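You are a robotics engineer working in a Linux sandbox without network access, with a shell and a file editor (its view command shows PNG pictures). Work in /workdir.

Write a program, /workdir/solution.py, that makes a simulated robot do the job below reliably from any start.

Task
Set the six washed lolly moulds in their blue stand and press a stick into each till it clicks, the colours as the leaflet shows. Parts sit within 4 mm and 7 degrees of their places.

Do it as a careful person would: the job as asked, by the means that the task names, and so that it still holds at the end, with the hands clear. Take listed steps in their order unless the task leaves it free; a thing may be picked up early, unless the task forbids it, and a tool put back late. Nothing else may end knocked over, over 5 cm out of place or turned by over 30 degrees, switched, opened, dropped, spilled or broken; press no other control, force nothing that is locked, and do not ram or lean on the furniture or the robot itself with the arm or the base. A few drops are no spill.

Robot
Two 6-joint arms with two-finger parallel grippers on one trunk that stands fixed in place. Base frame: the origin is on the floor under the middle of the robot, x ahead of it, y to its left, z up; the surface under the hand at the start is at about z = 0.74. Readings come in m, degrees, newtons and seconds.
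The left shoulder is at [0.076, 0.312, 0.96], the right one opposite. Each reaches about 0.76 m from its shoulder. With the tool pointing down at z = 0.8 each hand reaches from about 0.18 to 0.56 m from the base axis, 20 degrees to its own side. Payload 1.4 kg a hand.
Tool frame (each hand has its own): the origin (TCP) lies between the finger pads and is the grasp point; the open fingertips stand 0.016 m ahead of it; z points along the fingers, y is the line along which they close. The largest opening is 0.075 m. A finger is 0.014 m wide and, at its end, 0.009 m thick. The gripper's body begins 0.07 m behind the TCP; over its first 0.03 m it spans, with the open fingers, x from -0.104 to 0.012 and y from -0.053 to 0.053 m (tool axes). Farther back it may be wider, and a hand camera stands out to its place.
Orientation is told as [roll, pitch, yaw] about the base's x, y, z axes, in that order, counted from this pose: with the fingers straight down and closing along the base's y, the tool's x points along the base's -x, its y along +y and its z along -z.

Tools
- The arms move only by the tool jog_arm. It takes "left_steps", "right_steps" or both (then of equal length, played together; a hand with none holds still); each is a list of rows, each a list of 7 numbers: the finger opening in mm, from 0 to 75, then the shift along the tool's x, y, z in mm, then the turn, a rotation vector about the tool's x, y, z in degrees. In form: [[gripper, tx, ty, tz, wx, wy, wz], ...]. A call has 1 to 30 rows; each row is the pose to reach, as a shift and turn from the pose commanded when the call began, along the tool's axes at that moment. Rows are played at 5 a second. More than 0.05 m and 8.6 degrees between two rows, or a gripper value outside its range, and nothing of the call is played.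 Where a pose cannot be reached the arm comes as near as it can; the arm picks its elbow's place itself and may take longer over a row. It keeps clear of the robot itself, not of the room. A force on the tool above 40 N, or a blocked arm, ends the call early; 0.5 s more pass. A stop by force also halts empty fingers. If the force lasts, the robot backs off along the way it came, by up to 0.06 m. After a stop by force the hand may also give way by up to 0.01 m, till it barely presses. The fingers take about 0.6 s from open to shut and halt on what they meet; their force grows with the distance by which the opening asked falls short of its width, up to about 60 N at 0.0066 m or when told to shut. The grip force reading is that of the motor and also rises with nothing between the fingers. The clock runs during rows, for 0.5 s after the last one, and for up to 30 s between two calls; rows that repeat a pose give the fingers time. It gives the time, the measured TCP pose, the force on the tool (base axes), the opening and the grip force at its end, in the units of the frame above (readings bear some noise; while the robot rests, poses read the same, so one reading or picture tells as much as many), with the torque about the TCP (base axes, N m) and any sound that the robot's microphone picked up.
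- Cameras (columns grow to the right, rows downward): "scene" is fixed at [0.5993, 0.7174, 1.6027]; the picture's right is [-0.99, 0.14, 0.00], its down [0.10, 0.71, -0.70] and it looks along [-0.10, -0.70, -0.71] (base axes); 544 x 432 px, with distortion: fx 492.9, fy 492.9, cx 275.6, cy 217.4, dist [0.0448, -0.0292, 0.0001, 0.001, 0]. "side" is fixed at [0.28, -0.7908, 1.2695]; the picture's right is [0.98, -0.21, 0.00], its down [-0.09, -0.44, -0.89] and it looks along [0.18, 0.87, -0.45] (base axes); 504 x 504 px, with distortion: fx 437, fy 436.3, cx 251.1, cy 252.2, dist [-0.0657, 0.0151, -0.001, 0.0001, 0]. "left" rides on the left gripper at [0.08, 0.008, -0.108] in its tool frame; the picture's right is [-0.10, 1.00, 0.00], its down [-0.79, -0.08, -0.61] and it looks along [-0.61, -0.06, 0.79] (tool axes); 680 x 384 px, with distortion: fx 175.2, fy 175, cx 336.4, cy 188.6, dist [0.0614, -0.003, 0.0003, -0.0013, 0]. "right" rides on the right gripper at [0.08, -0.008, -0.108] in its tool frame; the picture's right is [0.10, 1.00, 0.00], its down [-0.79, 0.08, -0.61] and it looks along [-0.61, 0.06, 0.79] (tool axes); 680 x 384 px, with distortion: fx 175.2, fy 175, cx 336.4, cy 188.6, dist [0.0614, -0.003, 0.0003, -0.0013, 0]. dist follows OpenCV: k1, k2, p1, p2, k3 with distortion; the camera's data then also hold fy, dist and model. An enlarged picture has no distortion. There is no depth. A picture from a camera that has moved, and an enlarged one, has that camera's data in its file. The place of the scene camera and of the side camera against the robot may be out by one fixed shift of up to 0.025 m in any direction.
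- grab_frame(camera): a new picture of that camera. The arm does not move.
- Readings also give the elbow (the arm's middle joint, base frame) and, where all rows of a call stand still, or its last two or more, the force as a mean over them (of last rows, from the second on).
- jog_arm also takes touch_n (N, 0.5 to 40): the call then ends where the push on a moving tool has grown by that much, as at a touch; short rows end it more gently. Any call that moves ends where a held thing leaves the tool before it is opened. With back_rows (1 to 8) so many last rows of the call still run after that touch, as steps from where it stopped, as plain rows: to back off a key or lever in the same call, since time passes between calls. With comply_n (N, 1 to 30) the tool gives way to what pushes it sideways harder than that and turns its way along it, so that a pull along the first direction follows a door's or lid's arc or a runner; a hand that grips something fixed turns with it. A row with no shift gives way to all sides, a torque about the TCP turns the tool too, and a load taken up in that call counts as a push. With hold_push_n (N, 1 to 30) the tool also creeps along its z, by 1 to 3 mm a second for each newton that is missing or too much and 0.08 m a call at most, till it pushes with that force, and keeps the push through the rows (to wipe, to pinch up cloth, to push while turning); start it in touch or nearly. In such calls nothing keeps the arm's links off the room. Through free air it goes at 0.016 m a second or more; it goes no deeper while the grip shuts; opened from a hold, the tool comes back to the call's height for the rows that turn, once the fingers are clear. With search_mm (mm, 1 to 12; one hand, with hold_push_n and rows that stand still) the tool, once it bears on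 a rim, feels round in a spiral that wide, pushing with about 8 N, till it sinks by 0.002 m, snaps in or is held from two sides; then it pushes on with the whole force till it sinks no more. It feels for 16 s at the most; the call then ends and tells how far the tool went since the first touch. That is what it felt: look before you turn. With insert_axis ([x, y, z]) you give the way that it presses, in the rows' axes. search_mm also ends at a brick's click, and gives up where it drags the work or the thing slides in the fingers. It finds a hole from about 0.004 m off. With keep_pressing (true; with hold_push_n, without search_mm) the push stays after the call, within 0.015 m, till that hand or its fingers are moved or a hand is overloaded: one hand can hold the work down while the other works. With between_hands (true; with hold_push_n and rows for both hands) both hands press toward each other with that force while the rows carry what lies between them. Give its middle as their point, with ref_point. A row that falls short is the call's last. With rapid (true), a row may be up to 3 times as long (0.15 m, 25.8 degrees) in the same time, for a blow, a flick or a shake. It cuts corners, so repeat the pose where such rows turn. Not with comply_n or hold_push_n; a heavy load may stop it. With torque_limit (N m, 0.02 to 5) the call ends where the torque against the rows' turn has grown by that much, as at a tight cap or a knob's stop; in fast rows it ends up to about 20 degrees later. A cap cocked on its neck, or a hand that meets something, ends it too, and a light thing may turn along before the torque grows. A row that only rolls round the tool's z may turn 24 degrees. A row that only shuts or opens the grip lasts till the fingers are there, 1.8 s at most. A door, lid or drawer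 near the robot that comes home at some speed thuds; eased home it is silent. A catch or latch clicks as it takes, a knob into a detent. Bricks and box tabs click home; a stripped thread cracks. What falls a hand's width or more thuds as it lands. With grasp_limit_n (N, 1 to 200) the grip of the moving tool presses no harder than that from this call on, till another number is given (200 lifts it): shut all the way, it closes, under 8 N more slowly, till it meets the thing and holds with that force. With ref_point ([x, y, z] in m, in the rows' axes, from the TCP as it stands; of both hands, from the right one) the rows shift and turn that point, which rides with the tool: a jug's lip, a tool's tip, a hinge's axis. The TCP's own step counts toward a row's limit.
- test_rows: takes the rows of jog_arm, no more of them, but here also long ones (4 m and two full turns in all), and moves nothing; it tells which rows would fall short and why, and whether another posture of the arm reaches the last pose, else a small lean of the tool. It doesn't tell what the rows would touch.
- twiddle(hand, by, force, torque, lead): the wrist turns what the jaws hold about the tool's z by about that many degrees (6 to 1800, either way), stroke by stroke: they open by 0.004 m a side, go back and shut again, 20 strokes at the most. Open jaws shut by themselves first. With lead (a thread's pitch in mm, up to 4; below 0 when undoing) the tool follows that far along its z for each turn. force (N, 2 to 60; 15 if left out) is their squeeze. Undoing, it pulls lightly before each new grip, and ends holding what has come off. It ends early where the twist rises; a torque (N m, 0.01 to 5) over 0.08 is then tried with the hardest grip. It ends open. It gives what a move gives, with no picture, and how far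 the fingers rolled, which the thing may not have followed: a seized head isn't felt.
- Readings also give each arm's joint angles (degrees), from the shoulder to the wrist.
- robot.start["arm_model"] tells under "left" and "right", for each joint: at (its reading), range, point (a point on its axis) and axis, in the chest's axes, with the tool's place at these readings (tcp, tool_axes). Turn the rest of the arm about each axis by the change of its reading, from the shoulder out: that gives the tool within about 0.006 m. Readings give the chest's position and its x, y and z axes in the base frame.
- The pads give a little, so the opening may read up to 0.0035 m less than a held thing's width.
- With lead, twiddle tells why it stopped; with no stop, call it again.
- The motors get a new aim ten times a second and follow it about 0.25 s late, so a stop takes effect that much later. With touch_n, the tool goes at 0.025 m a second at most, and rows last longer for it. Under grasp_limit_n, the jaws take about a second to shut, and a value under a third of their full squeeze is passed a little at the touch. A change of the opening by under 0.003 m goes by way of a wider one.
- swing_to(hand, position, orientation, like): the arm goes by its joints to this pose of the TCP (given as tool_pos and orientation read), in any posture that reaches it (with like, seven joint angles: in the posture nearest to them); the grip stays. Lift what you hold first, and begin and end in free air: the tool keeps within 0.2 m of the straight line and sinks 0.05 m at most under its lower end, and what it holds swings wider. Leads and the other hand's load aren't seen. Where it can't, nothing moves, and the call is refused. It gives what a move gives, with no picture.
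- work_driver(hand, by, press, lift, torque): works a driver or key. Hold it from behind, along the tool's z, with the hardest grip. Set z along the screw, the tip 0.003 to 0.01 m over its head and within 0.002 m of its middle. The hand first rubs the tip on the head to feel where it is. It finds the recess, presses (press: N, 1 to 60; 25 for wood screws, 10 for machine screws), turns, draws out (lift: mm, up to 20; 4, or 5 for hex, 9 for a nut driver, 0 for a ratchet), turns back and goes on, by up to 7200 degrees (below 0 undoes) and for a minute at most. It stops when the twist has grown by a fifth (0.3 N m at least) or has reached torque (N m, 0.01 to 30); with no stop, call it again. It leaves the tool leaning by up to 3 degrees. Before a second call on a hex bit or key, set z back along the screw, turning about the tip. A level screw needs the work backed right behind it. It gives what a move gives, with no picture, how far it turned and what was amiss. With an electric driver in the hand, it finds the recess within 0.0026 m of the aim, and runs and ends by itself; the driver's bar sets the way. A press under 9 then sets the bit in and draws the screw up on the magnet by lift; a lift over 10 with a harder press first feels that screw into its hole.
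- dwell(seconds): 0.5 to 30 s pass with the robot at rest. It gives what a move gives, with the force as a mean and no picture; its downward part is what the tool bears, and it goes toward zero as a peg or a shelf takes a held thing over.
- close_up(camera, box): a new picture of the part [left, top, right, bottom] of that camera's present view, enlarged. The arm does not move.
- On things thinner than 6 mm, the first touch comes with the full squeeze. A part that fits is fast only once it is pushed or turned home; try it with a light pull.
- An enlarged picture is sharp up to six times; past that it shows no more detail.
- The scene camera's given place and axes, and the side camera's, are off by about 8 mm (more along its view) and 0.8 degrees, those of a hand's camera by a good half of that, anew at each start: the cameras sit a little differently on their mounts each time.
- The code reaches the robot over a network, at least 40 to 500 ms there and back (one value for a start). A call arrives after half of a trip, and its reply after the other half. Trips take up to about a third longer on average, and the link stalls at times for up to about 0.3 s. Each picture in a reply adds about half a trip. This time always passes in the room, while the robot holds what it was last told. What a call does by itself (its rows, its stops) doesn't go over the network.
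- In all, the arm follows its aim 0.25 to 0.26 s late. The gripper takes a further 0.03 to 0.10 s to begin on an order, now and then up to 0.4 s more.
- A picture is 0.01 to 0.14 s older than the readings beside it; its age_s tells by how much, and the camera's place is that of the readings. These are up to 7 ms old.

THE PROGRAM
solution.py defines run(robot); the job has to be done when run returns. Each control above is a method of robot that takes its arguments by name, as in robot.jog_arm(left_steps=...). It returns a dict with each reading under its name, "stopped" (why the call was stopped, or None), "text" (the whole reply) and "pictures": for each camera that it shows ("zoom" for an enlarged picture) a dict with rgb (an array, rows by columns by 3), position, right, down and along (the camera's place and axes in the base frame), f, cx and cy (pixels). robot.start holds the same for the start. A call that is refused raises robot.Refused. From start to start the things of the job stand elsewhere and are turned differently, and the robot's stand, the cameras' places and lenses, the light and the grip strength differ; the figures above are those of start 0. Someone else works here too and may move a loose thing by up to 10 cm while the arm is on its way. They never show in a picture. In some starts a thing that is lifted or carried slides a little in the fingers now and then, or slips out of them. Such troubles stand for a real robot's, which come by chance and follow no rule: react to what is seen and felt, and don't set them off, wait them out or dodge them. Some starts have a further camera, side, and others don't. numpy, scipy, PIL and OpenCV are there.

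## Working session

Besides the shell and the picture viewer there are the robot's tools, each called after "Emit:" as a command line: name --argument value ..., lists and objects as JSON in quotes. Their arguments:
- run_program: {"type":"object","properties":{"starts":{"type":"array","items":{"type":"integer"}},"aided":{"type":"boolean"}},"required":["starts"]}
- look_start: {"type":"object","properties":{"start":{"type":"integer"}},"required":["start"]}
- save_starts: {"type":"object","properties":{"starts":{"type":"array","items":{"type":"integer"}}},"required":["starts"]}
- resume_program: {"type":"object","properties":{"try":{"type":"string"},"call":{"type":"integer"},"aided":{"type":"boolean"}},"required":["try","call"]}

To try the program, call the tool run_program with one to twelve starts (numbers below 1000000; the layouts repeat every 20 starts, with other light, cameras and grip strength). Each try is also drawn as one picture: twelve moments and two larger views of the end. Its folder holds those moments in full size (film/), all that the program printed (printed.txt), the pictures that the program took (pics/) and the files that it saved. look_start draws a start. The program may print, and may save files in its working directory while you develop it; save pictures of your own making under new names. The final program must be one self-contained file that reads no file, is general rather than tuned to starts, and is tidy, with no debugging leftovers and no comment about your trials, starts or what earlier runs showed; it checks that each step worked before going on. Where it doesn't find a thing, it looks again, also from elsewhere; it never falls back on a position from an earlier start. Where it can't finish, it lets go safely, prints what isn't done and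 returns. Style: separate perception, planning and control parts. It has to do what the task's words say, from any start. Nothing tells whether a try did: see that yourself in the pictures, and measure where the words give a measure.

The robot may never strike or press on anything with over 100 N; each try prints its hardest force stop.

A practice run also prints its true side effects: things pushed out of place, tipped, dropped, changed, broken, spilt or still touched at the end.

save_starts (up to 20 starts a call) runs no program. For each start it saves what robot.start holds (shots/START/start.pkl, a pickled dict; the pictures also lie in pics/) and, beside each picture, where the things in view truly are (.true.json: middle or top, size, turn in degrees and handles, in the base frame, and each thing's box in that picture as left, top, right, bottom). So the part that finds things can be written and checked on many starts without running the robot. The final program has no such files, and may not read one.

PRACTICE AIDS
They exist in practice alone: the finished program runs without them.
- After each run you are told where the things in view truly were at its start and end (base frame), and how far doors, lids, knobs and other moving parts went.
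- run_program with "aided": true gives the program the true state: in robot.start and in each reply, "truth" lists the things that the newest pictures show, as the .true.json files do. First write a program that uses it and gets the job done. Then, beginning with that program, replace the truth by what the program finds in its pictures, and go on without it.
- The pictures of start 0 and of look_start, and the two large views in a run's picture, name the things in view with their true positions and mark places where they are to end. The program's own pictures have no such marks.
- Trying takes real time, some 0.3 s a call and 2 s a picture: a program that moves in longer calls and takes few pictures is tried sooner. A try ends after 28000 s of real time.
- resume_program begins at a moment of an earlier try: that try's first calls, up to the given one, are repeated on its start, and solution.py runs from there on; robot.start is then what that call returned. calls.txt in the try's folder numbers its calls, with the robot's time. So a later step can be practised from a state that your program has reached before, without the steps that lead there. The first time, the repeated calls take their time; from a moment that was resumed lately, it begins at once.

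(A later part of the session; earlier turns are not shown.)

```bash
cd /workdir && cat src/3_planning.py src/4_control.py
```

```text
# ======================================================================================
# Planning
# ======================================================================================

GRIP_POINT = MM * np.array([-1, 0, 4])
STAND_OFF = 45 * MM
HOVER = 12 * MM
ROOMY = 15 * MM
TIGHT = 2.5 * MM
HEAD_LEANS = np.r_[-60:20:10, 20:61:5]
ANY_LEANS = np.r_[-130:131:10]
SPINS = np.array([pose(swung(spin, 0)) for spin in range(0, 360, 10)])
SHOULDER_DEGREE = DEG * np.array([0, 1, 0, 0, 0, 0])


class Scene:
    """What is known of the room. It is levelled on the stand as that was first seen."""

    def __init__(self):
        self.stand = None
        self.colours = None
        self.parts = []
        self.fixtures = []

    @property
    def floor(self):
        return self.stand.pose[2, 3] - STAND.HEIGHT if self.stand else SURFACE_HEIGHT + 0.12

    def bodies(self, *without):
        stand = [self.stand] if self.stand else []
        return [body for body in stand + self.fixtures + self.parts if body not in without]

    def seat(self, kind, hole):
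        """The pose in which a part is to end."""
        return self.stand.pose @ pose(pos=STAND.HOLES[hole] + (RIM_HEIGHT * UP if kind is STICK else 0))

    def seated(self, kind, hole):
        return next((part for part in self.parts if part.kind is kind and part.hole == hole), None)

    def missing(self):
        """The kinds and colours of the parts whose place is not known, and how many of each."""
        wanted = [(MOULD, "white", len(STAND.HOLES))] + [(STICK, colour, 1) for colour in STICK_COLOURS]
        lacking = [(kind, colour, count - sum(part.colour == colour for part in self.parts))
                   for kind, colour, count in wanted]
        return [entry for entry in lacking if entry[2] > 0]

    def move_stand(self, T):
        self.stand.pose = T
        for part in self.parts:
            if part.hole is not None:
                part.pose = self.seat(part.kind, part.hole)


def clearance(carried, tools, bodies, floor=-np.inf):
    """For each tool pose, how far what the tool carries keeps from the bodies and the floor, up to ROOMY."""
    room = np.full(len(tools), ROOMY)
    for mover in carried:
        poses = tools @ mover.pose
        corners = place(poses, mover.shape.corners)
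        low, high = corners.min(1), corners.max(1)
        room = np.minimum(room, low[:, 2] - floor)
        for body in bodies:
            box = place(body.pose, body.shape.corners)
            near = np.flatnonzero(np.all((low < box.max(0) + ROOMY) & (high > box.min(0) - ROOMY), 1))
            if len(near):
                relative = inverse(body.pose) @ poses[near]
                room[near] = np.min([room[near], body.shape.distance(place(relative, mover.shape.skin)).min(1),
                                     mover.shape.distance(place(inverse(relative), body.shape.skin)).min(1)], 0)
    return room


def naturalness(arm, tools):
    """From 1 down, how close each tool's attitude is to leaning away from the arm's foot with the camera behind."""
    outward = unit((tools[..., :3, 3] - arm.chain.points[0]) * (1, 1, 0))
    along, down = np.sin(35 * DEG) * outward - np.cos(35 * DEG) * UP, -np.cos(35 * DEG) * outward - np.sin(35 * DEG) * UP
    return (2 * np.sum(tools[..., :3, 2] * along, -1) + np.sum(tools[..., :3, 0] * down, -1)) / 3


def comfort(arm, ways):
    """How easily an arm reaches each way (a few tool poses in a row); -inf where it does not."""
    scores = naturalness(arm, ways).min(1)
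    tried = scores > 0.25
    if tried.any():
        q, reached = arm.chain.solve(ways[tried].reshape(-1, 4, 4))
        scores[tried] += np.where(reached, arm.chain.ease(q), -np.inf).reshape(-1, ways.shape[1]).min(1)
    return np.where(tried, scores, -np.inf)


def roominess(room):
    return np.where(room > TIGHT, 2 * np.sqrt(np.abs(room) / ROOMY) - 2, -np.inf)


def best_way(arm, ways, carried, bodies, floor, bonus=0.0):
    """The score and the index of the way that is easiest to reach and clearest."""
    bounds, best = comfort(arm, ways) + bonus, (-np.inf, None)
    order = np.argsort(-bounds)
    for first in range(0, len(order), 4):
        some = order[first:first + 4]
        if bounds[some[0]] <= best[0]:
            break
        room = clearance(carried, ways[some].reshape(-1, 4, 4), bodies, floor).reshape(len(some), -1).min(1)
        best = max([best, *zip(bounds[some] + roominess(room), some)], key=lambda entry: entry[0])
    return best


def opening_for(kind, height):
    """The opening with which the fingers go round a part, and leave it."""
    return max(2 * kind.shape.radius(height) + 18 * MM, 34 * MM)


def grasps(kind, height, leans, bonus):
    """Tool poses in a part's frame at which the open hand keeps off the part, each with its lean's bonus."""
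    tools = np.array([pose(aim(0, lean), height * UP) @ pose(pos=-GRIP_POINT) for lean in leans])
    room = clearance(hand_bodies(opening_for(kind, height)), tools, [Body(kind.shape, np.eye(4))])
    good = (room > 1.5 * MM) & np.isfinite(bonus)
    return (SPINS @ tools[good, None]).reshape(-1, 4, 4), np.repeat(bonus[good], len(SPINS))


def grip_height(grip):
    """Where along its axis a part is held."""
    return place(inverse(grip), GRIP_POINT)[2]


def backed(tool, distance=STAND_OFF):
    return tool @ pose(pos=-distance * UP)


def lift_of(part):
    """How far a part is lifted to come free."""
    return HOVER - part.shape.low if part.racked or part.hole is not None else 35 * MM


def best_put(arm, scene, part, grip, hole):
    """The score and the pose, turned as suits the arm, in which a part that is held so is to end."""
    seats = scene.seat(part.kind, hole) @ SPINS
    down = seats @ inverse(grip)
    ways = np.stack([shifted(down, (HOVER - part.shape.low) * UP), down, backed(down)], 1)
    hand = hand_bodies(opening_for(part.kind, grip_height(grip)))
    score, index = best_way(arm, ways, hand, scene.bodies(part), scene.floor)
    return score, None if index is None else seats[index]


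def plan_put(arm, scene, hole):
    """The pose in which the held part is to end; None if the arm cannot put it there."""
    return best_put(arm, scene, arm.part, arm.grip, hole)[1] if grip_height(arm.grip) > 0 else None


def head_grasps(arm, scene, part, hole):
    """The grasps at a part's head with which an arm can put it in its hole."""
    head = part.kind.head
    grips = [inverse(pose(aim(0, lean), head * UP) @ pose(pos=-GRIP_POINT)) for lean in HEAD_LEANS]
    scores = np.array([best_put(arm, scene, part, grip, hole)[0] for grip in grips])
    return head, *grasps(part.kind, head, HEAD_LEANS, scores - np.abs(HEAD_LEANS - 25) / 40)


def passing_grasps(kind, height):
    """The grasps at one end of a part that leave the other end free for the other hand."""
    wished = 110 if height < 0 else 50
    return height, *grasps(kind, height, ANY_LEANS, -np.abs(np.abs(ANY_LEANS) - wished) / 40)


@dataclass
class Grasp:
    """A hand's pose in a part's frame, and the opening with which it goes there."""
    arm: object
    tool: np.ndarray
    opening: float


def plan_pick(arms, scene, part, hole):
    """The best grasp with which one arm can bring the part home, or else one from which it can be passed on."""
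    kind = part.kind
    for choices in (lambda arm: head_grasps(arm, scene, part, hole), lambda arm: passing_grasps(kind, kind.shank),
                    lambda arm: passing_grasps(kind, kind.head)):
        best = -np.inf, None
        for arm in arms:
            height, options, bonus = choices(arm)
            tools, opening = part.pose @ options, opening_for(kind, height)
            ways = np.stack([backed(tools), tools, shifted(tools, lift_of(part) * UP)], 1)
            score, index = best_way(arm, ways, hand_bodies(opening), scene.bodies(part), scene.floor, bonus)
            if score > best[0]:
                best = score, Grasp(arm, options[index], opening)
        if best[1]:
            return best[1]
    return None


def offers(giver, scene):
    """Poses low over the work in which an arm can hold out its part, and how easily."""
    spots = scene.stand.pose[:3, 3] + grid((-0.07, -0.01), (-0.05, 0.01, 0.07), (0.11, 0.15))
    tools = []
    for spot in spots:
        attitudes = grid(giver.chain.bearing(spot) + np.r_[-40:41:20], range(20, 81, 15), range(-90, 91, 18))
        rots = Rotation.from_euler("ZYZ", attitudes * (1, -1, -1), degrees=True).as_matrix() @ TOOL_DOWN
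        tools += [pose(rot, spot - rot @ giver.grip[:3, 3]) for rot in rots]
    tools = np.array(tools)
    scores = comfort(giver, tools[:, None]) - 5 * (tools[:, 2, 3] - spots[0, 2])
    return tools[np.isfinite(scores)], scores[np.isfinite(scores)]


def plan_meetings(giver, taker, scene, hole):
    """Ways to pass the held part on, the best first: the giver's pose and the taker's grasp."""
    part, kind = giver.part, giver.part.kind
    held_at = grip_height(giver.grip)
    height, options, bonus = head_grasps(taker, scene, part, hole) if held_at < 0 else passing_grasps(kind, kind.shank)
    giving, taking = hand_bodies(opening_for(kind, held_at)), hand_bodies(opening_for(kind, height))
    facing = (giver.grip @ options)[:, 2, 2]
    options, bonus = options[facing < 0.2], (bonus - facing)[facing < 0.2]
    bonus += 2 * roominess(clearance(taking, giver.grip @ options, giving))
    tools, scores = offers(giver, scene)
    takes = (tools @ giver.grip)[:, None] @ options
    hopes = (scores[:, None] + bonus + naturalness(taker, takes)).ravel()
    tried = np.argsort(-hopes)[:min(4000, np.isfinite(hopes).sum())]
    i, j = np.unravel_index(tried, takes.shape[:2])
    totals = scores[i] + bonus[j] + comfort(taker, takes[i, j, None])
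    bodies = scene.bodies(part)
    for k in np.argsort(-totals)[:min(300, np.isfinite(totals).sum())]:
        ends = (giver, giving, tools[i[k]]), (taker, taking, takes[i[k], j[k]])
        if all(np.isfinite(comfort(arm, backed(tool)[None, None])[0]) and
               clearance(hand, np.array([tool, backed(tool)]), bodies, scene.floor).min() >= ROOMY
               for arm, hand, tool in ends):
            yield tools[i[k]], Grasp(taker, options[j[k]], opening_for(kind, height))


def plan_view(arm, scene, target, distance, azimuth=0, tilt=20, roll=0):
    """A clear pose, as near as may be to the wished attitude, from which the hand's camera sees the target."""
    changes = grid((0, -15, 15, -30, 30), (0, -10, 10, 20, 30, 40))
    azimuth += arm.chain.bearing(target)
    tools = np.array([backed(pose(aim(azimuth + a, tilt + t) @ turn(roll * DEG * UP), target), distance)
                      for a, t in changes])
    good = arm.chain.solve(tools)[1] & (clearance(arm.carried(), tools, scene.bodies(arm.part), scene.floor) >= ROOMY)
    return tools[good][np.linalg.norm(changes[good], axis=1).argmin()] if good.any() else None


def plan_route(arm, scene, goal, others):
    """Joint angles that lead an arm to a true pose, over whatever is in the way; None if there is no way."""
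    (end,), (reached,) = arm.chain.solve(goal[None], spare=0.3)
    if not reached:
        return None
    carried, bodies, best = arm.carried(), scene.bodies(arm.part) + others, None
    for first, second in sorted(product((0, 6, 13, 22), repeat=2), key=sum):
        corners = np.array([arm.q, arm.q - first * SHOULDER_DEGREE, end - second * SHOULDER_DEGREE, end])
        legs = [np.linspace(a, b, int(np.abs(b - a).max() / (1.5 * DEG)) + 1, endpoint=False)
                for a, b in zip(corners, corners[1:]) if np.any(a != b)]
        route = np.vstack(legs + [end])
        tools = arm.chain.true(route)[0]
        room = clearance(carried, tools, bodies, scene.floor)
        wished = [np.linalg.norm(tools[:, :3, 3] - tools[k, :3, 3], axis=1) / 4 + room[k] for k in (0, -1)]
        lack = np.max(np.minimum(np.min(wished, 0), ROOMY) - room)
        if best is None or lack < best[0]:
            best = lack, route
        if lack < 1 * MM:
            break
    return best[1] if best[0] < 10 * MM else None


def plan_set_down(arm, scene):
    """A tool pose at which the held part touches a free place on the board; None if there is none."""
    tools = []
    for spot, tilt in product(scene.stand.pose[:3, 3] + grid(steps(0.12, 0.04), steps(0.28, 0.04), (0,)), (15, 35)):
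        tool = pose(aim(arm.chain.bearing(spot), tilt), spot)
        tools.append(shifted(tool, (scene.floor + 3 * MM - cloud(arm.carried(tool))[:, 2].min()) * UP))
    tools = np.array(tools)
    ways = np.stack([shifted(tools, 0.07 * UP), tools, backed(tools)], 1)
    index = best_way(arm, ways, arm.carried(), scene.bodies(arm.part), -np.inf)[1]
    return None if index is None else tools[index]
# ======================================================================================
# Control
# ======================================================================================

WIDE_OPEN = 75 * MM
EMPTY = 1.5 * MM
ROW_SHIFT = 45 * MM
ROW_TURN = 7.5 * DEG
ROWS_PER_CALL = 30


class Trouble(Exception):
    """A step did not work out."""


def camera_pose(picture):
    axes = np.array([picture["right"], picture["down"], picture["along"]]).T
    return pose(Rotation.from_matrix(axes).as_matrix(), picture["position"])


class Arm:
    """One arm with its hand and camera. Callers give and get true poses."""

    def __init__(self, robot, side):
        self.robot, self.side = robot, side
        self.chain = Chain(robot.start, side)
        self.note(robot.start)
        self.opening = WIDE_OPEN
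        self.lens = robot.start["pictures"][side]
        self.told_mount = self.mount = inverse(self.reading) @ camera_pose(self.lens)
        self.gains = np.ones(3, np.float32)
        self.partner = self.part = self.grip = None
        self.snapped = False

    def note(self, reply):
        rot = Rotation.from_euler("xyz", reply[f"{self.side}_orientation"], degrees=True).as_matrix()
        self.q = DEG * np.array(reply[f"{self.side}_joint angles"])[self.chain.used]
        self.note_pose(pose(rot @ TOOL_DOWN, reply[f"{self.side}_tool_pos"]))
        self.width = float(np.clip(reply[f"{self.side}_gripper_width"], 0, WIDE_OPEN))
        self.force = np.array(reply[f"{self.side}_ft_force"])

    def note_pose(self, reading):
        self.reading = reading
        self.q = self.chain.joints_at(reading, self.q)

    @property
    def tool(self):
        return self.chain.true(self.q[None])[0][0]

    @property
    def has_lost(self):
        return self.part is not None and self.width < EMPTY

    def carried(self, tool=np.eye(4)):
        """The hand and what it holds."""
        held = [Body(self.part.shape, tool @ self.grip)] if self.part else []
        return hand_bodies(self.width, tool) + held

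    def hold(self, part):
        self.part, self.grip = part, inverse(self.tool) @ part.pose

    def play(self, readings, **options):
        """Play rows that lead through these read poses. The motors' lag at the start carries over."""
        relative = inverse(self.reading) @ np.array(readings)
        rows = np.c_[np.full(len(relative), self.opening / MM), relative[:, :3, 3] / MM,
                     Rotation.from_matrix(relative[:, :3, :3]).as_rotvec(degrees=True)]
        reply = self.robot.jog_arm(**{f"{self.side}_steps": rows.round(3).tolist()}, **options)
        self.note(reply)
        self.partner.note(reply)
        if self.part:
            self.part.pose = self.tool @ self.grip
        self.snapped |= any(sound in str(reply.get("heard")) for sound in ("snap", "click"))
        if reply["stopped"] or "heard" in reply or "out of reach" in reply["text"]: print("reply", self.side, reply["stopped"], reply.get("heard"), self.width, self.force, self.tool[:3, 3], [v for k, v in reply.items() if "reach" in k])  # DEV
        return reply

    def follow(self, readings, pace=1.0, **options):
        """Move along a finely sampled path of read poses, easing in and out. Gives the last reply."""
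        moves = gap(readings[:-1], readings[1:])
        rows = np.maximum(np.linalg.norm(moves[:, :3], axis=1) / ROW_SHIFT, np.linalg.norm(moves[:, 3:], axis=1) / ROW_TURN)
        passed = np.r_[0, np.cumsum(rows + 1e-9)]
        times = np.linspace(0, 1, int(1.35 * passed[-1] / pace) + 2)[1:]
        spots = np.interp(passed[-1] * (times - 0.3 * np.sin(2 * np.pi * times) / (2 * np.pi)), passed, range(len(passed)))
        before = np.minimum(spots.astype(int), len(moves) - 1)
        path = [twisted(readings[i], moves[i] * (spot - i)) for i, spot in zip(before, spots)]
        for first in range(0, len(path), ROWS_PER_CALL):
            reply = self.play(path[first:first + ROWS_PER_CALL], **options)
            if reply["stopped"] or "out of reach" in reply["text"]:
                break
        return reply

    def reading_for(self, goal):
        (q,), (reached,) = self.chain.solve(goal[None], spare=0.0)
        if not reached:
            raise Trouble(f"a pose is out of the {self.side} arm's reach")
        return self.chain.read(q[None])[0][0]

    def reach(self, goal, pace=0.5, **options):
        """Move straight to a true pose. Gives the reply."""
        return self.follow(np.array([self.reading, self.reading_for(goal)]), pace, **options)

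    def check(self, reply):
        if reply["stopped"]:
            raise Trouble(f"the {self.side} arm was stopped: {reply['stopped']}")
        if "out of reach" in reply["text"]:
            raise Trouble(f"the {self.side} arm fell short of its goal")
        if self.has_lost:
            raise Trouble(f"the {self.part.name} slipped out of the {self.side} hand")

    def go(self, goal, pace=0.5, **options):
        self.check(self.reach(goal, pace, **options))

    def travel(self, route):
        self.check(self.follow(self.chain.read(np.vstack([self.q, route]))[0]))

    def settle(self, goal):
        """Make up for the joints' friction until the tool stands at the goal."""
        for _ in range(3):
            if within(self.tool, goal, 1.2 * MM, 1 * DEG):
                return
            self.go(goal)

    def set_fingers(self, opening, **options):
        self.opening = opening
        return self.play([self.reading], **options)

    def look(self, points=None, at_fingers=False):
        """An enlarged picture round the points, or of the whole view."""
        size = np.array(self.lens["rgb"].shape[1::-1], float)
        low, high = np.zeros(2), size
        if points is not None:
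            local = place(inverse(self.tool @ self.mount), points)
            flat = np.clip(local[:, :2] / np.maximum(local[:, 2:], 0.02), -2, 2)
            flat *= 1 + self.lens.get("dist", [0])[0] * np.sum(flat ** 2, 1, keepdims=True)
            pixels = np.clip((self.lens["cx"], self.lens["cy"]) + self.lens["f"] * flat, 0, size)
            part = size * np.clip(np.max((np.ptp(pixels, axis=0) + 24) / size), 0.25, 1)
            low = np.clip((pixels.min(0) + pixels.max(0) - part) / 2, 0, size - part)
            high = low + part
        picture = self.robot.close_up(camera=self.side, box=np.r_[low, high].round().astype(int).tolist())["pictures"]["zoom"]
        self.note_pose(camera_pose(picture) @ inverse(self.told_mount))
        tool = self.tool
        own_hand = [place(tool, body.shape.corners) for body in hand_bodies(self.width)[:3]]
        return View(picture, tool @ self.mount, self.gains, () if at_fingers else own_hand)

    def find_fingers(self):
        """Correct the camera's place on the hand by where it sees the fingers. Tells whether it saw them."""
        information, pull = [], []
        for opening in (30 * MM, WIDE_OPEN):
            self.set_fingers(opening)
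            view = self.look(place(self.tool, grid((-0.03, 0.01), (-0.05, 0.05), (-0.03, 0.02))), at_fingers=True)
            fit = locate(view, FingerOutline(self.width), "black", self.tool, spread(6, 0.3), span=12 * MM)
            if fit.good(0.65):
                information.append(np.linalg.inv(fit.covariance))
                pull.append(information[-1] @ gap(self.tool, fit.pose))
        if len(pull) < 2:
            return False
        self.mount = inverse(twisted(self.tool, np.linalg.solve(sum(information), sum(pull)))) @ self.tool @ self.mount
        return True

    def learn(self, fit, known):
        """Calibrate on a thing of known pose, which the camera has just seen as in the fit."""
        tool = self.tool
        lever = np.eye(6)
        lever[:3, 3:] = np.cross(tool[:3, 3] - fit.pose[:3, 3], np.eye(3))
        self.chain.learn(self.q, known @ inverse(fit.pose) @ tool, lever @ fit.covariance @ lever.T)
```

```bash
cd /workdir && cat src/5_job.py; cat dev/wrap.py dev/show.py dev/fake.py dev/build.sh dev/py
```

```text
# ======================================================================================
# The job
# ======================================================================================

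HOLE_ORDER = (2, 1, 0, 5, 4, 3)
HOLE_NAMES = [f"{row} {side}" for row, side in product(("back", "front"), ("left", "middle", "right"))]
SEARCH_SPOTS = ((0.48, 0.25), (0.48, -0.25), (0.48, 0.0), (0.58, 0.14), (0.58, -0.14), (0.36, 0.14), (0.36, -0.14),
                (0.40, 0.40), (0.40, -0.40), (0.56, 0.38), (0.56, -0.38))
CALIBRATION_VIEWS = ((0.13, 0, 45, 0), (0.15, 25, 30, 45), (0.15, -25, 35, -45), (0.20, 0, 15, 0))
ATTEMPTS = 8
TOUCH = 20
PLACE_TOLERANCE = (3.5 * MM, 6 * DEG)


def dg(A, B): return (gap(A, B) / np.r_[[MM] * 3, [DEG] * 3]).round(1)  # DEV


class Job:
    def __init__(self, robot):
        self.arms = left, right = Arm(robot, "left"), Arm(robot, "right")
        left.partner, right.partner = right, left
        self.scene = Scene()
        self.last_seen = []

    # ---- getting about ----

    def nearest_arm(self, point):
        return min(self.arms, key=lambda arm: np.linalg.norm(arm.chain.points[0] - point))

    def travel(self, arm, goal):
        route = plan_route(arm, self.scene, goal, arm.partner.carried(arm.partner.tool))
        if route is None:
            raise Trouble(f"the {arm.side} arm has no clear way")
        arm.travel(route)

    def park(self, arm):
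        foot = arm.chain.points[0]
        goal = pose(aim(0, 0), foot + (0.21, np.sign(foot[1]) * 0.15, 0.09))
        if np.linalg.norm(arm.tool[:3, 3] - goal[:3, 3]) > 0.06:
            self.travel(arm, goal)

    def go_alone(self, arm, goal):
        """Travel with the other arm out of the way."""
        self.park(arm.partner)
        self.travel(arm, goal)

    def face(self, arm, target, distance, *attitude):
        """Bring a hand's camera to face the target. Tells whether it could."""
        goal = plan_view(arm, self.scene, target, distance, *attitude)
        if goal is not None:
            arm.opening = arm.opening if arm.part else WIDE_OPEN
            self.go_alone(arm, goal)
        return goal is not None

    # ---- looking ----

    def screens(self, arm, *without):
        return self.scene.bodies(*without) + hand_bodies(arm.partner.width, arm.partner.tool)

    def calibrate(self, arm):
        """Find the fingers and the stand in a hand's camera, then fit the arm's errors from several views."""
        side, fingers_found, fit = np.sign(arm.chain.points[0, 1]), False, None
        for x, y in ((0.46, 0.08), (0.46, 0.25), (0.56, 0.0), (0.36, 0.1), (0.46, -0.05)):
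            if not fit and self.face(arm, np.array([x, side * y, SURFACE_HEIGHT]), 0.26, 0, 10):
                arm.gains = white_balance(arm.look().image)
                fingers_found = fingers_found or arm.find_fingers()
                fit = fingers_found and find_stand(arm.look(place(arm.tool, grid((-0.1, 0.1), (-0.2, 0.2), (0.22,)))))
        if not fit:
            raise Trouble(f"the {arm.side} camera found no {'stand' if fingers_found else 'fingers'}")
        if self.scene.stand is None:
            self.scene.stand = Body(STAND, aligned(fit.pose, UP))
        stand = self.scene.stand
        arm.learn(fit, stand.pose)
        for distance, *attitude in CALIBRATION_VIEWS:
            if self.face(arm, stand.pose[:3, 3], distance, *attitude):
                fit = locate(arm.look(cloud([stand])), STAND, "blue", stand.pose, spread(8, 2), span=15 * MM)
                print("calib", arm.side, round(fit.support, 2), round(fit.seen, 2), dg(stand.pose, fit.pose))  # DEV
                if fit.good(0.55):
                    arm.learn(fit, stand.pose)

    def read_leaflet(self):
        """Read the colours of the sticks off the leaflet, which stands behind the work."""
        for y, z in product((-0.1, 0.1, -0.3, 0.3), (0.1, 0.0)):
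            target = np.array([0.82, y, self.scene.floor + z])
            arm = self.nearest_arm(target)
            if self.face(arm, target, 0.33, 0, 60):
                self.scene.colours = read_plan(arm.look(target + grid((0,), (-0.2, 0.2), (-0.12, 0.12))))
                if self.scene.colours:
                    return
        raise Trouble("the leaflet could not be read")

    def forget(self, part):
        """Note that a part is no longer where it was thought to be."""
        self.scene.parts.remove(part)
        self.last_seen.insert(0, tuple(part.pose[:2, 3]))

    def search(self, wanted):
        """Look over the table, first where a part went missing, until no part of the wanted colours is missing."""
        scene = self.scene
        spots, self.last_seen = self.last_seen + list(SEARCH_SPOTS), []
        for x, y in spots:
            if not any(colour in wanted for _, colour, _ in scene.missing()):
                return
            spot = np.array([x, y, scene.floor + 0.02])
            arm = self.nearest_arm(spot)
            if not self.face(arm, spot, 0.24, 0, 12):
                continue
            view = arm.look(spot + grid((-0.15, 0.15), (-0.17, 0.17), (0,)))

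            def in_area(point):
                return (np.linalg.norm(point[:2] - spot[:2]) < 0.22 and
                        np.linalg.norm((point - self.nearest_arm(point).chain.points[0])[:2]) < 0.66)

            for kind, colour, count in scene.missing():
                found = find_parts(view, kind, colour, [scene.floor], self.screens(arm), in_area, count)
                for part in found: print("found", part.name, place(inverse(scene.stand.pose), part.pose[:3, 3]) + (.485, -.01, .816), part.pose[:3, 2], part.racked)  # DEV
                scene.parts += found

    def sight(self, arm, part):
        """Correct the pose of a part that the hand is about to grip."""
        view, screens = arm.look(cloud([part])), self.screens(arm, part)
        if part is arm.partner.part:
            fit = locate_held(view, part, arm.partner.tool, screens)
        else:
            fit = locate(view, part.seen_shape, part.colour, part.pose, spread(4, 0.5 if part.racked else 3), screens)
        print("sight", part.name, round(fit.support, 2), round(fit.seen, 2), dg(part.pose, fit.pose))  # DEV
        if not fit.good():
            if part is not arm.partner.part:
                self.forget(part)
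            raise Trouble(f"the {part.name} is not where it was expected")
        part.pose = fit.pose

    def sight_hole(self, arm, hole, *also):
        """Correct the stand's pose by a picture of one of its holes, and give the picture."""
        stand = self.scene.stand
        region = place(stand.pose, STAND.HOLES[hole] + grid((-0.06, 0.06), (-0.07, 0.07), (0, 0.05)))
        view = arm.look(np.vstack([region, cloud(also)]))
        fit = locate(view, STAND, "blue", stand.pose, spread(4, 0.5), self.screens(arm, stand))
        print("stand", round(fit.support, 2), round(fit.seen, 2), dg(stand.pose, fit.pose))  # DEV
        if not fit.good(0.5, 0.12):
            raise Trouble("the stand is not where it was expected")
        self.scene.move_stand(fit.pose)
        return view

    def is_home(self, arm, view, part):
        """Whether the picture shows a part in its hole."""
        seat = self.scene.seat(part.kind, part.hole)
        fit = locate(view, part.seen_shape, part.colour, seat, spread(1.5, 2, 4), self.screens(arm, part))
        print("home", part.name, round(fit.support, 2), round(fit.seen, 2), dg(seat, fit.pose))  # DEV
        return fit.good(0.55) and within(seat, fit.pose, *PLACE_TOLERANCE)

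    # ---- handling ----

    def take(self, grasp, part):
        """From the stand-off, go round a part and grip it."""
        arm = grasp.arm
        for _ in range(3):
            self.sight(arm, part)
            start = backed(part.pose @ grasp.tool)
            off = np.linalg.norm(gap(arm.tool, start)[:3])
            if off > 4 * MM:
                arm.go(start)
            if off < 9 * MM:
                break
        goal = part.pose @ grasp.tool
        try:
            arm.go(goal, touch_n=TOUCH)
            arm.settle(goal)
            arm.set_fingers(0)
            expected = 2 * part.shape.radius(place(grasp.tool, GRIP_POINT)[2])
            print("grip", arm.width, round(expected, 4), arm.force, dg(goal, arm.tool))  # DEV
            if not max(expected - 4.5 * MM, EMPTY) < arm.width < expected + 3 * MM:
                raise Trouble(f"the fingers did not close on the {part.name}")
        except Trouble:
            arm.set_fingers(grasp.opening)
            arm.reach(start)
            raise
        arm.hold(part)

    def release(self, arm):
        """Open the fingers and draw the hand back."""
        opening = opening_for(arm.part.kind, grip_height(arm.grip))
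        arm.part = None
        arm.set_fingers(opening)
        arm.go(backed(arm.tool))

    def pick(self, part, hole):
        grasp = plan_pick(self.arms, self.scene, part, hole)
        if grasp is None:
            self.forget(part)
            raise Trouble(f"no hand can get at the {part.name}")
        arm = grasp.arm
        print("pick", part.name, arm.side, (part.pose @ grasp.tool)[:3, 2:].T.ravel())  # DEV
        arm.opening = grasp.opening
        self.go_alone(arm, backed(part.pose @ grasp.tool))
        self.take(grasp, part)
        lift = lift_of(part)
        part.racked, part.hole = False, None
        arm.go(shifted(arm.tool, lift * UP), pace=0.4)
        return arm

    def pass_on(self, giver, hole):
        taker, part = giver.partner, giver.part
        meeting = next(plan_meetings(giver, taker, self.scene, hole), None)
        if meeting is None:
            self.set_down(giver)
            raise Trouble(f"the hands cannot pass the {part.name}")
        offer, grasp = meeting
        print("meet", offer[:3, 2:].T.ravel(), (offer @ giver.grip @ grasp.tool)[:3, 2:].T.ravel())  # DEV
        self.go_alone(giver, offer)
        taker.opening = grasp.opening
        self.travel(taker, backed(part.pose @ grasp.tool))
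        self.take(grasp, part)
        self.release(giver)
        self.park(giver)
        return taker

    def set_down(self, arm):
        """Lay the held part on a free place of the board."""
        part, tool = arm.part, plan_set_down(arm, self.scene)
        if tool is None:
            raise Trouble(f"there is no free place for the {part.name}")
        self.go_alone(arm, shifted(tool, 0.07 * UP))
        arm.reach(shifted(tool, -2 * MM * UP), touch_n=TOUCH / 2)
        self.release(arm)
        self.forget(part)

    def line_up(self, arm, hole):
        """Hold the part straight over its hole, and give the tool's pose for when it is in."""
        part, scene = arm.part, self.scene
        rise = (HOVER - part.shape.low) * UP
        for _ in range(4):
            view = self.sight_hole(arm, hole, part)
            fit = locate_held(view, part, arm.tool, self.screens(arm, part))
            print("held", part.name, round(fit.support, 2), round(fit.seen, 2), dg(part.pose, fit.pose))  # DEV
            if not fit.good(0.55):
                raise Trouble(f"the {part.name} is not seen in the hand")
            part.pose = fit.pose
            arm.hold(part)
            seat = scene.seat(part.kind, hole)
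            down = pose(aligned(part.pose, seat[:3, 2])[:3, :3], seat[:3, 3]) @ inverse(arm.grip)
            close = within(arm.tool, shifted(down, rise), 6 * MM, 4 * DEG)
            arm.go(shifted(down, rise))
            if close:
                return down
        raise Trouble(f"the {part.name} does not stay put in the fingers")

    def press(self, arm, down):
        """Push a stick home in small steps until it clicks."""
        arm.snapped = False
        for depth in (0, 2, 4, 6, 8):
            reply = arm.reach(shifted(down, -depth * MM * UP), touch_n=TOUCH)
            print("press", depth, dg(down, arm.tool), arm.force)  # DEV
            if arm.snapped:
                return
            arm.check(reply)
        raise Trouble(f"the {arm.part.name} did not click")

    def put(self, arm, hole):
        part, scene = arm.part, self.scene
        rise = (HOVER - part.shape.low) * UP
        self.go_alone(arm, shifted(plan_put(arm, scene, hole), rise) @ inverse(arm.grip))
        down = self.line_up(arm, hole)
        try:
            arm.go(shifted(down, 14 * MM * UP), touch_n=TOUCH)
            arm.settle(shifted(down, 14 * MM * UP))
            if part.kind is STICK:
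                self.press(arm, down)
            else:
                arm.reach(down, touch_n=TOUCH / 2)
                print("down", dg(down, arm.tool), arm.force)  # DEV
        except Trouble:
            arm.reach(shifted(down, rise))
            raise
        self.release(arm)
        part.pose, part.hole = scene.seat(part.kind, hole), hole
        if not self.is_home(arm, self.sight_hole(arm, hole), part):
            self.forget(part)
            raise Trouble(f"the {part.name} is not seated")

    # ---- the whole ----

    def choose(self, kind, hole):
        """The loose part that is next for a hole."""
        scene = self.scene
        colour = "white" if kind is MOULD else scene.colours[hole]
        self.search([colour])
        loose = [part for part in scene.parts if part.colour == colour and part.hole is None]
        if not loose:
            raise Trouble(f"no loose {colour} {kind.name} was found")
        return min(loose, key=lambda part: np.linalg.norm(part.pose[:3, 3] - scene.stand.pose[:3, 3]))

    def advance(self, kind, hole):
        """Bring a part home from wherever it is now."""
        arm = next((arm for arm in self.arms if arm.part), None) or self.pick(self.choose(kind, hole), hole)
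        for _ in range(3):
            if plan_put(arm, self.scene, hole) is not None:
                return self.put(arm, hole)
            arm = self.pass_on(arm, hole)
        raise Trouble(f"no hand can put the {arm.part.name} in")

    def note_losses(self):
        for arm in self.arms:
            if arm.part:
                arm.set_fingers(0)
            if arm.has_lost:
                self.forget(arm.part)
                arm.part = None

    def fill(self, kind, hole):
        for _ in range(ATTEMPTS):
            try:
                return self.advance(kind, hole)
            except Trouble as trouble:
                print(f"{HOLE_NAMES[hole]} {kind.name}: {trouble}")
                self.note_losses()
                if "no loose" in str(trouble): raise  # DEV
        self.let_go()

    def let_go(self):
        for arm in self.arms:
            if arm.part:
                self.set_down(arm)

    def do(self):
        for arm in self.arms:
            self.calibrate(arm)
        self.read_leaflet()
        self.search(("white",) + STICK_COLOURS)
        for hole in HOLE_ORDER:
            self.fill(MOULD, hole)
        for hole in HOLE_ORDER:
            if self.scene.seated(MOULD, hole):
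                self.fill(STICK, hole)

    def finish(self):
        """Put down what is still held, take the hands away and tell what is not done."""
        try:
            self.note_losses()
            self.let_go()
            for arm in self.arms:
                self.park(arm)
        except Trouble as trouble:
            print(f"Could not clear the hands: {trouble}")
        undone = [f"{HOLE_NAMES[hole]} {kind.name}" for kind, hole in product((MOULD, STICK), HOLE_ORDER)
                  if not self.scene.seated(kind, hole)]
        print(f"Not done: {', '.join(undone)}" if undone else "All six moulds stand with their sticks clicked in.")


def run(robot):
    job = Job(robot)
    try:
        job.do()
    except (Trouble, robot.Refused) as trouble:
        print(f"Stopped: {trouble}")
    job.finish()

# ---- dev only: log calls
import pickle as _pk, traceback as _tb, time as _tm
_run = run
class _Log:
    def __init__(s, robot):
        s._r = robot; s.start = robot.start; s.Refused = robot.Refused; s.log = [('start', {}, s._pack(robot.start))]
    def _pack(s, r):
        r = dict(r)
        if 'pictures' in r:
            r['pictures'] = {c: dict(p, rgb=cv2.imencode('.png', p['rgb'])[1]) for c, p in r['pictures'].items()}
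        return r
    def __getattr__(s, name):
        def call(**k):
            try: r = getattr(s._r, name)(**k)
            except s.Refused as e:
                s.log.append((name, k, {'refused': str(e)})); raise
            s.log.append((name, k, s._pack(r))); return r
        return call
_fits, _views, _R = [], {}, []
def _name(shape):
    for n, s in (('stand', STAND), ('mould', MOULD.shape), ('stick', STICK.shape), ('mouldtop', TOPS[MOULD]), ('sticktop', TOPS[STICK])):
        if shape is s: return n
    if isinstance(shape, FingerOutline): return ('fingers', shape.width)
    if isinstance(shape, Lathe): return ('lathe', shape.profile / MM)
    return ('hull', shape.corners)
_locate, _init, _find = locate, View.__init__, find_parts
def locate(view, shape, colour, guess, sigma, screens=(), span=9 * MM):
    k = dict(span=span); f = _locate(view, shape, colour, guess, sigma, screens, **k)
    _fits.append(dict(i=view._i, shape=_name(shape), colour=colour, guess=guess.copy(), sigma=sigma, k=k, screens=[(_name(b.shape), b.pose.copy()) for b in screens], pose=f.pose.copy(), support=f.support, seen=f.seen))
    return f
def find_parts(view, kind, colour, floors, screens, *a):
    parts = _find(view, kind, colour, floors, screens, *a); sc = [(_name(b.shape), b.pose.copy()) for b in screens]
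    _views[view._i].setdefault('find', []).append((kind.name, colour, floors, sc))
    for p in parts: _fits.append(dict(i=view._i, shape=_name(p.seen_shape), colour=colour, guess=None, screens=sc, pose=p.pose.copy(), support=9, seen=9))
    return parts
def _vinit(s, picture, camera, gains, own_hand=()):
    _init(s, picture, camera, gains, own_hand); s._i = len(_R[0].log) - 1
    _views[s._i] = dict(camera=camera.copy(), gains=gains, own_hand=own_hand)
View.__init__ = _vinit
_print = print
def print(*a):
    with open('trace.txt', 'a') as f: _print(f"[{len(_R[0].log) - 1}]", *a, file=f)
    if len(a) == 1: _print(f"[{len(_R[0].log) - 1}]", *a)
def run(robot):
    np.set_printoptions(precision=3, suppress=True, linewidth=200)
    r = _Log(robot); _R.append(r)
    try: _run(r)
    except Exception: print(_tb.format_exc())
    finally: _pk.dump(r.log, open('log.pkl', 'wb')); _pk.dump((_views, _fits), open('fits.pkl', 'wb'))
"""dev/py dev/show.py RUN [--refit] idx... : overlays of logged fits"""
exec(open('/workdir/dev/lib.py').read())
_c={}
def shape_of(n):
    if isinstance(n,str): return dict(stand=STAND,mould=MOULD.shape,stick=STICK.shape,mouldtop=TOPS[MOULD],sticktop=TOPS[STICK])[n]
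    if n[0]=='fingers': return FingerOutline(n[1])
    key=n[1].tobytes()
    if key not in _c: _c[key]=Lathe(n[1]) if n[0]=='lathe' else Hull(n[1],.1)
    return _c[key]
class Run:
    def __init__(s,run):
        s.name=run; s.log=pickle.load(open(run+'/log.pkl','rb')); s.views,s.fits=pickle.load(open(run+'/fits.pkl','rb')); s._v=(None,None)
    def pic(s,i):
        p=list(s.log[i][2]['pictures'].values())[0]; return dict(p,rgb=cv2.imdecode(p['rgb'],1))
    def view(s,i):
        if s._v[0]!=i: v=s.views[i]; s._v=(i,View(s.pic(i),v['camera'],v['gains'],v['own_hand']))
        return s._v[1]
    def screens(s,f): return [Body(shape_of(n),T) for n,T in f['screens']]
    def refit(s,f): return locate(s.view(f['i']),shape_of(f['shape']),f['colour'],f['guess'],f['sigma'],s.screens(f),**f['k'])
    def image(s,i,refit=False):
        if i not in s.views: im=s.pic(i)['rgb'][:,:,::-1].copy(); label=''
        else:
            items=[];label=''
            for f in s.fits:
                if f['i']!=i: continue
                T,su,se=f['pose'],f['support'],f['seen']
                if refit and f['guess'] is not None: r=s.refit(f); T,su,se=r.pose,r.support,r.seen
                items.append((shape_of(f['shape']),T,s.screens(f))); label+=f" {f['colour']} {su:.2f}/{se:.2f}" if su<9 else ''
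            im=overlay(s.view(i),items)
        cv2.putText(im,f"{s.name.split('start')[-1]}:{i}"+label,(5,18),0,.55,(0,255,0),2); return im
if __name__=='__main__':
    a=sys.argv[1:]; ims=[]
    for x in a:
        if x.startswith('runs'): R=Run(x)
        elif x.lstrip('-').isdigit(): i=int(x); ims.append(R.image(i if i>0 else list(R.views)[i],'--refit' in a))
    if ims: mosaic(ims,'view/a.png',2 if len(ims)<=6 else 3,w=None if len(ims)<=6 else 500)
    else: print(list(R.views))
# kinematic dry run of the planner on the nominal scene
exec(open('dev/lib.py').read())
class FakeRobot:
    def __init__(s,start): s.start=start
def nominal():
    sc=Scene(); sc.stand=Body(STAND,pose(pos=(.485,-.01,.816))); sc.colours=('red','yellow','purple','green','pink','orange')
    for x in(.4265,.5965):
        for y in(.175,.25,.325): sc.parts.append(Part(MOULD,'white',squared(pose(swung(180,90),(x,y,.7715)))))
    for y,cs in((-.21,('yellow','orange','green')),(-.31,('red','purple','pink'))):
        for x,c in zip((.405,.485,.565),cs): sc.parts.append(Part(STICK,c,pose(pos=(x,y,.8107)),racked=True))
    return sc
def desc(T):
    z=T[:3,2]; az=np.arctan2(z[1],z[0])/DEG; t=angle(z,-UP)/DEG; r=Rotation.from_matrix(aim(az,t).T@T[:3,:3]).as_rotvec(degrees=True)[2]
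    return f"p={T[:3,3].round(3)} az={az:.0f} tilt={t:.0f} roll={r:.0f}"
def setarm(a,T):
    a.q=a.chain.solve(T[None],0)[0][0]; a.reading=a.chain.read(a.q[None])[0][0]
if __name__=='__main__':
    st=pickle.load(open('shots/0/start.pkl','rb')); arms=[Arm(FakeRobot(st),h) for h in('left','right')]; sc=nominal()
    for kind in(MOULD,STICK):
      for hole in HOLE_ORDER:
        c='white' if kind is MOULD else sc.colours[hole]
        part=min([p for p in sc.parts if p.colour==c and p.hole is None],key=lambda p:np.linalg.norm(p.pose[:3,3]-sc.stand.pose[:3,3]))
        t=time.time(); g=plan_pick(arms,sc,part,hole); a=g.arm
        print(part.name,hole,a.side,desc(part.pose@g.tool),'t',round(time.time()-t,1))
        a.part,a.grip=part,inverse(g.tool); part.racked=False
        if plan_put(a,sc,hole) is None:
            b=arms[a is arms[0]]; t=time.time(); off,g=next(plan_meetings(a,b,sc,hole)); P=off@a.grip
            print('   meet',desc(off),'| axis',P[:3,2].round(2),'|',desc(P@g.tool),'t',round(time.time()-t,1),clearance(hand_bodies(g.opening),(P@g.tool)[None],hand_bodies(.03,off)))
            a.part=None; a=b; a.part,a.grip=part,inverse(g.tool)
        t=time.time(); seat=plan_put(a,sc,hole); print('   put',desc(seat@inverse(a.grip)),round(time.time()-t,1)); part.pose=seat; part.hole=hole; a.part=None
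#!/bin/bash
# build.sh [extra dev files...] ; no args -> final file
cd /workdir
python3 - "$@" <<'P'
import sys,glob
parts=[open(f).read().strip('\n') for f in sorted(glob.glob('src/[1-5]*.py'))]+[open(f).read().strip('\n') for f in sys.argv[1:]]
src='\n\n\n'.join(parts)+'\n'
if not sys.argv[1:]: src=''.join(l for l in src.splitlines(True) if '# DEV' not in l).replace('\n\n\n\n\n','\n\n\n')
compile(src,'solution.py','exec'); open('solution.py','w').write(src); print(src.count('\n'),'lines')
P
#!/bin/bash
cd /workdir
export OMP_NUM_THREADS=1 OPENBLAS_NUM_THREADS=1 MALLOC_TRIM_THRESHOLD_=1000000000 MALLOC_MMAP_THRESHOLD_=1000000000 PYTHONPATH=/workdir/dev:$PYTHONPATH
rm -f view/a.png; exec python3 "$@"
```

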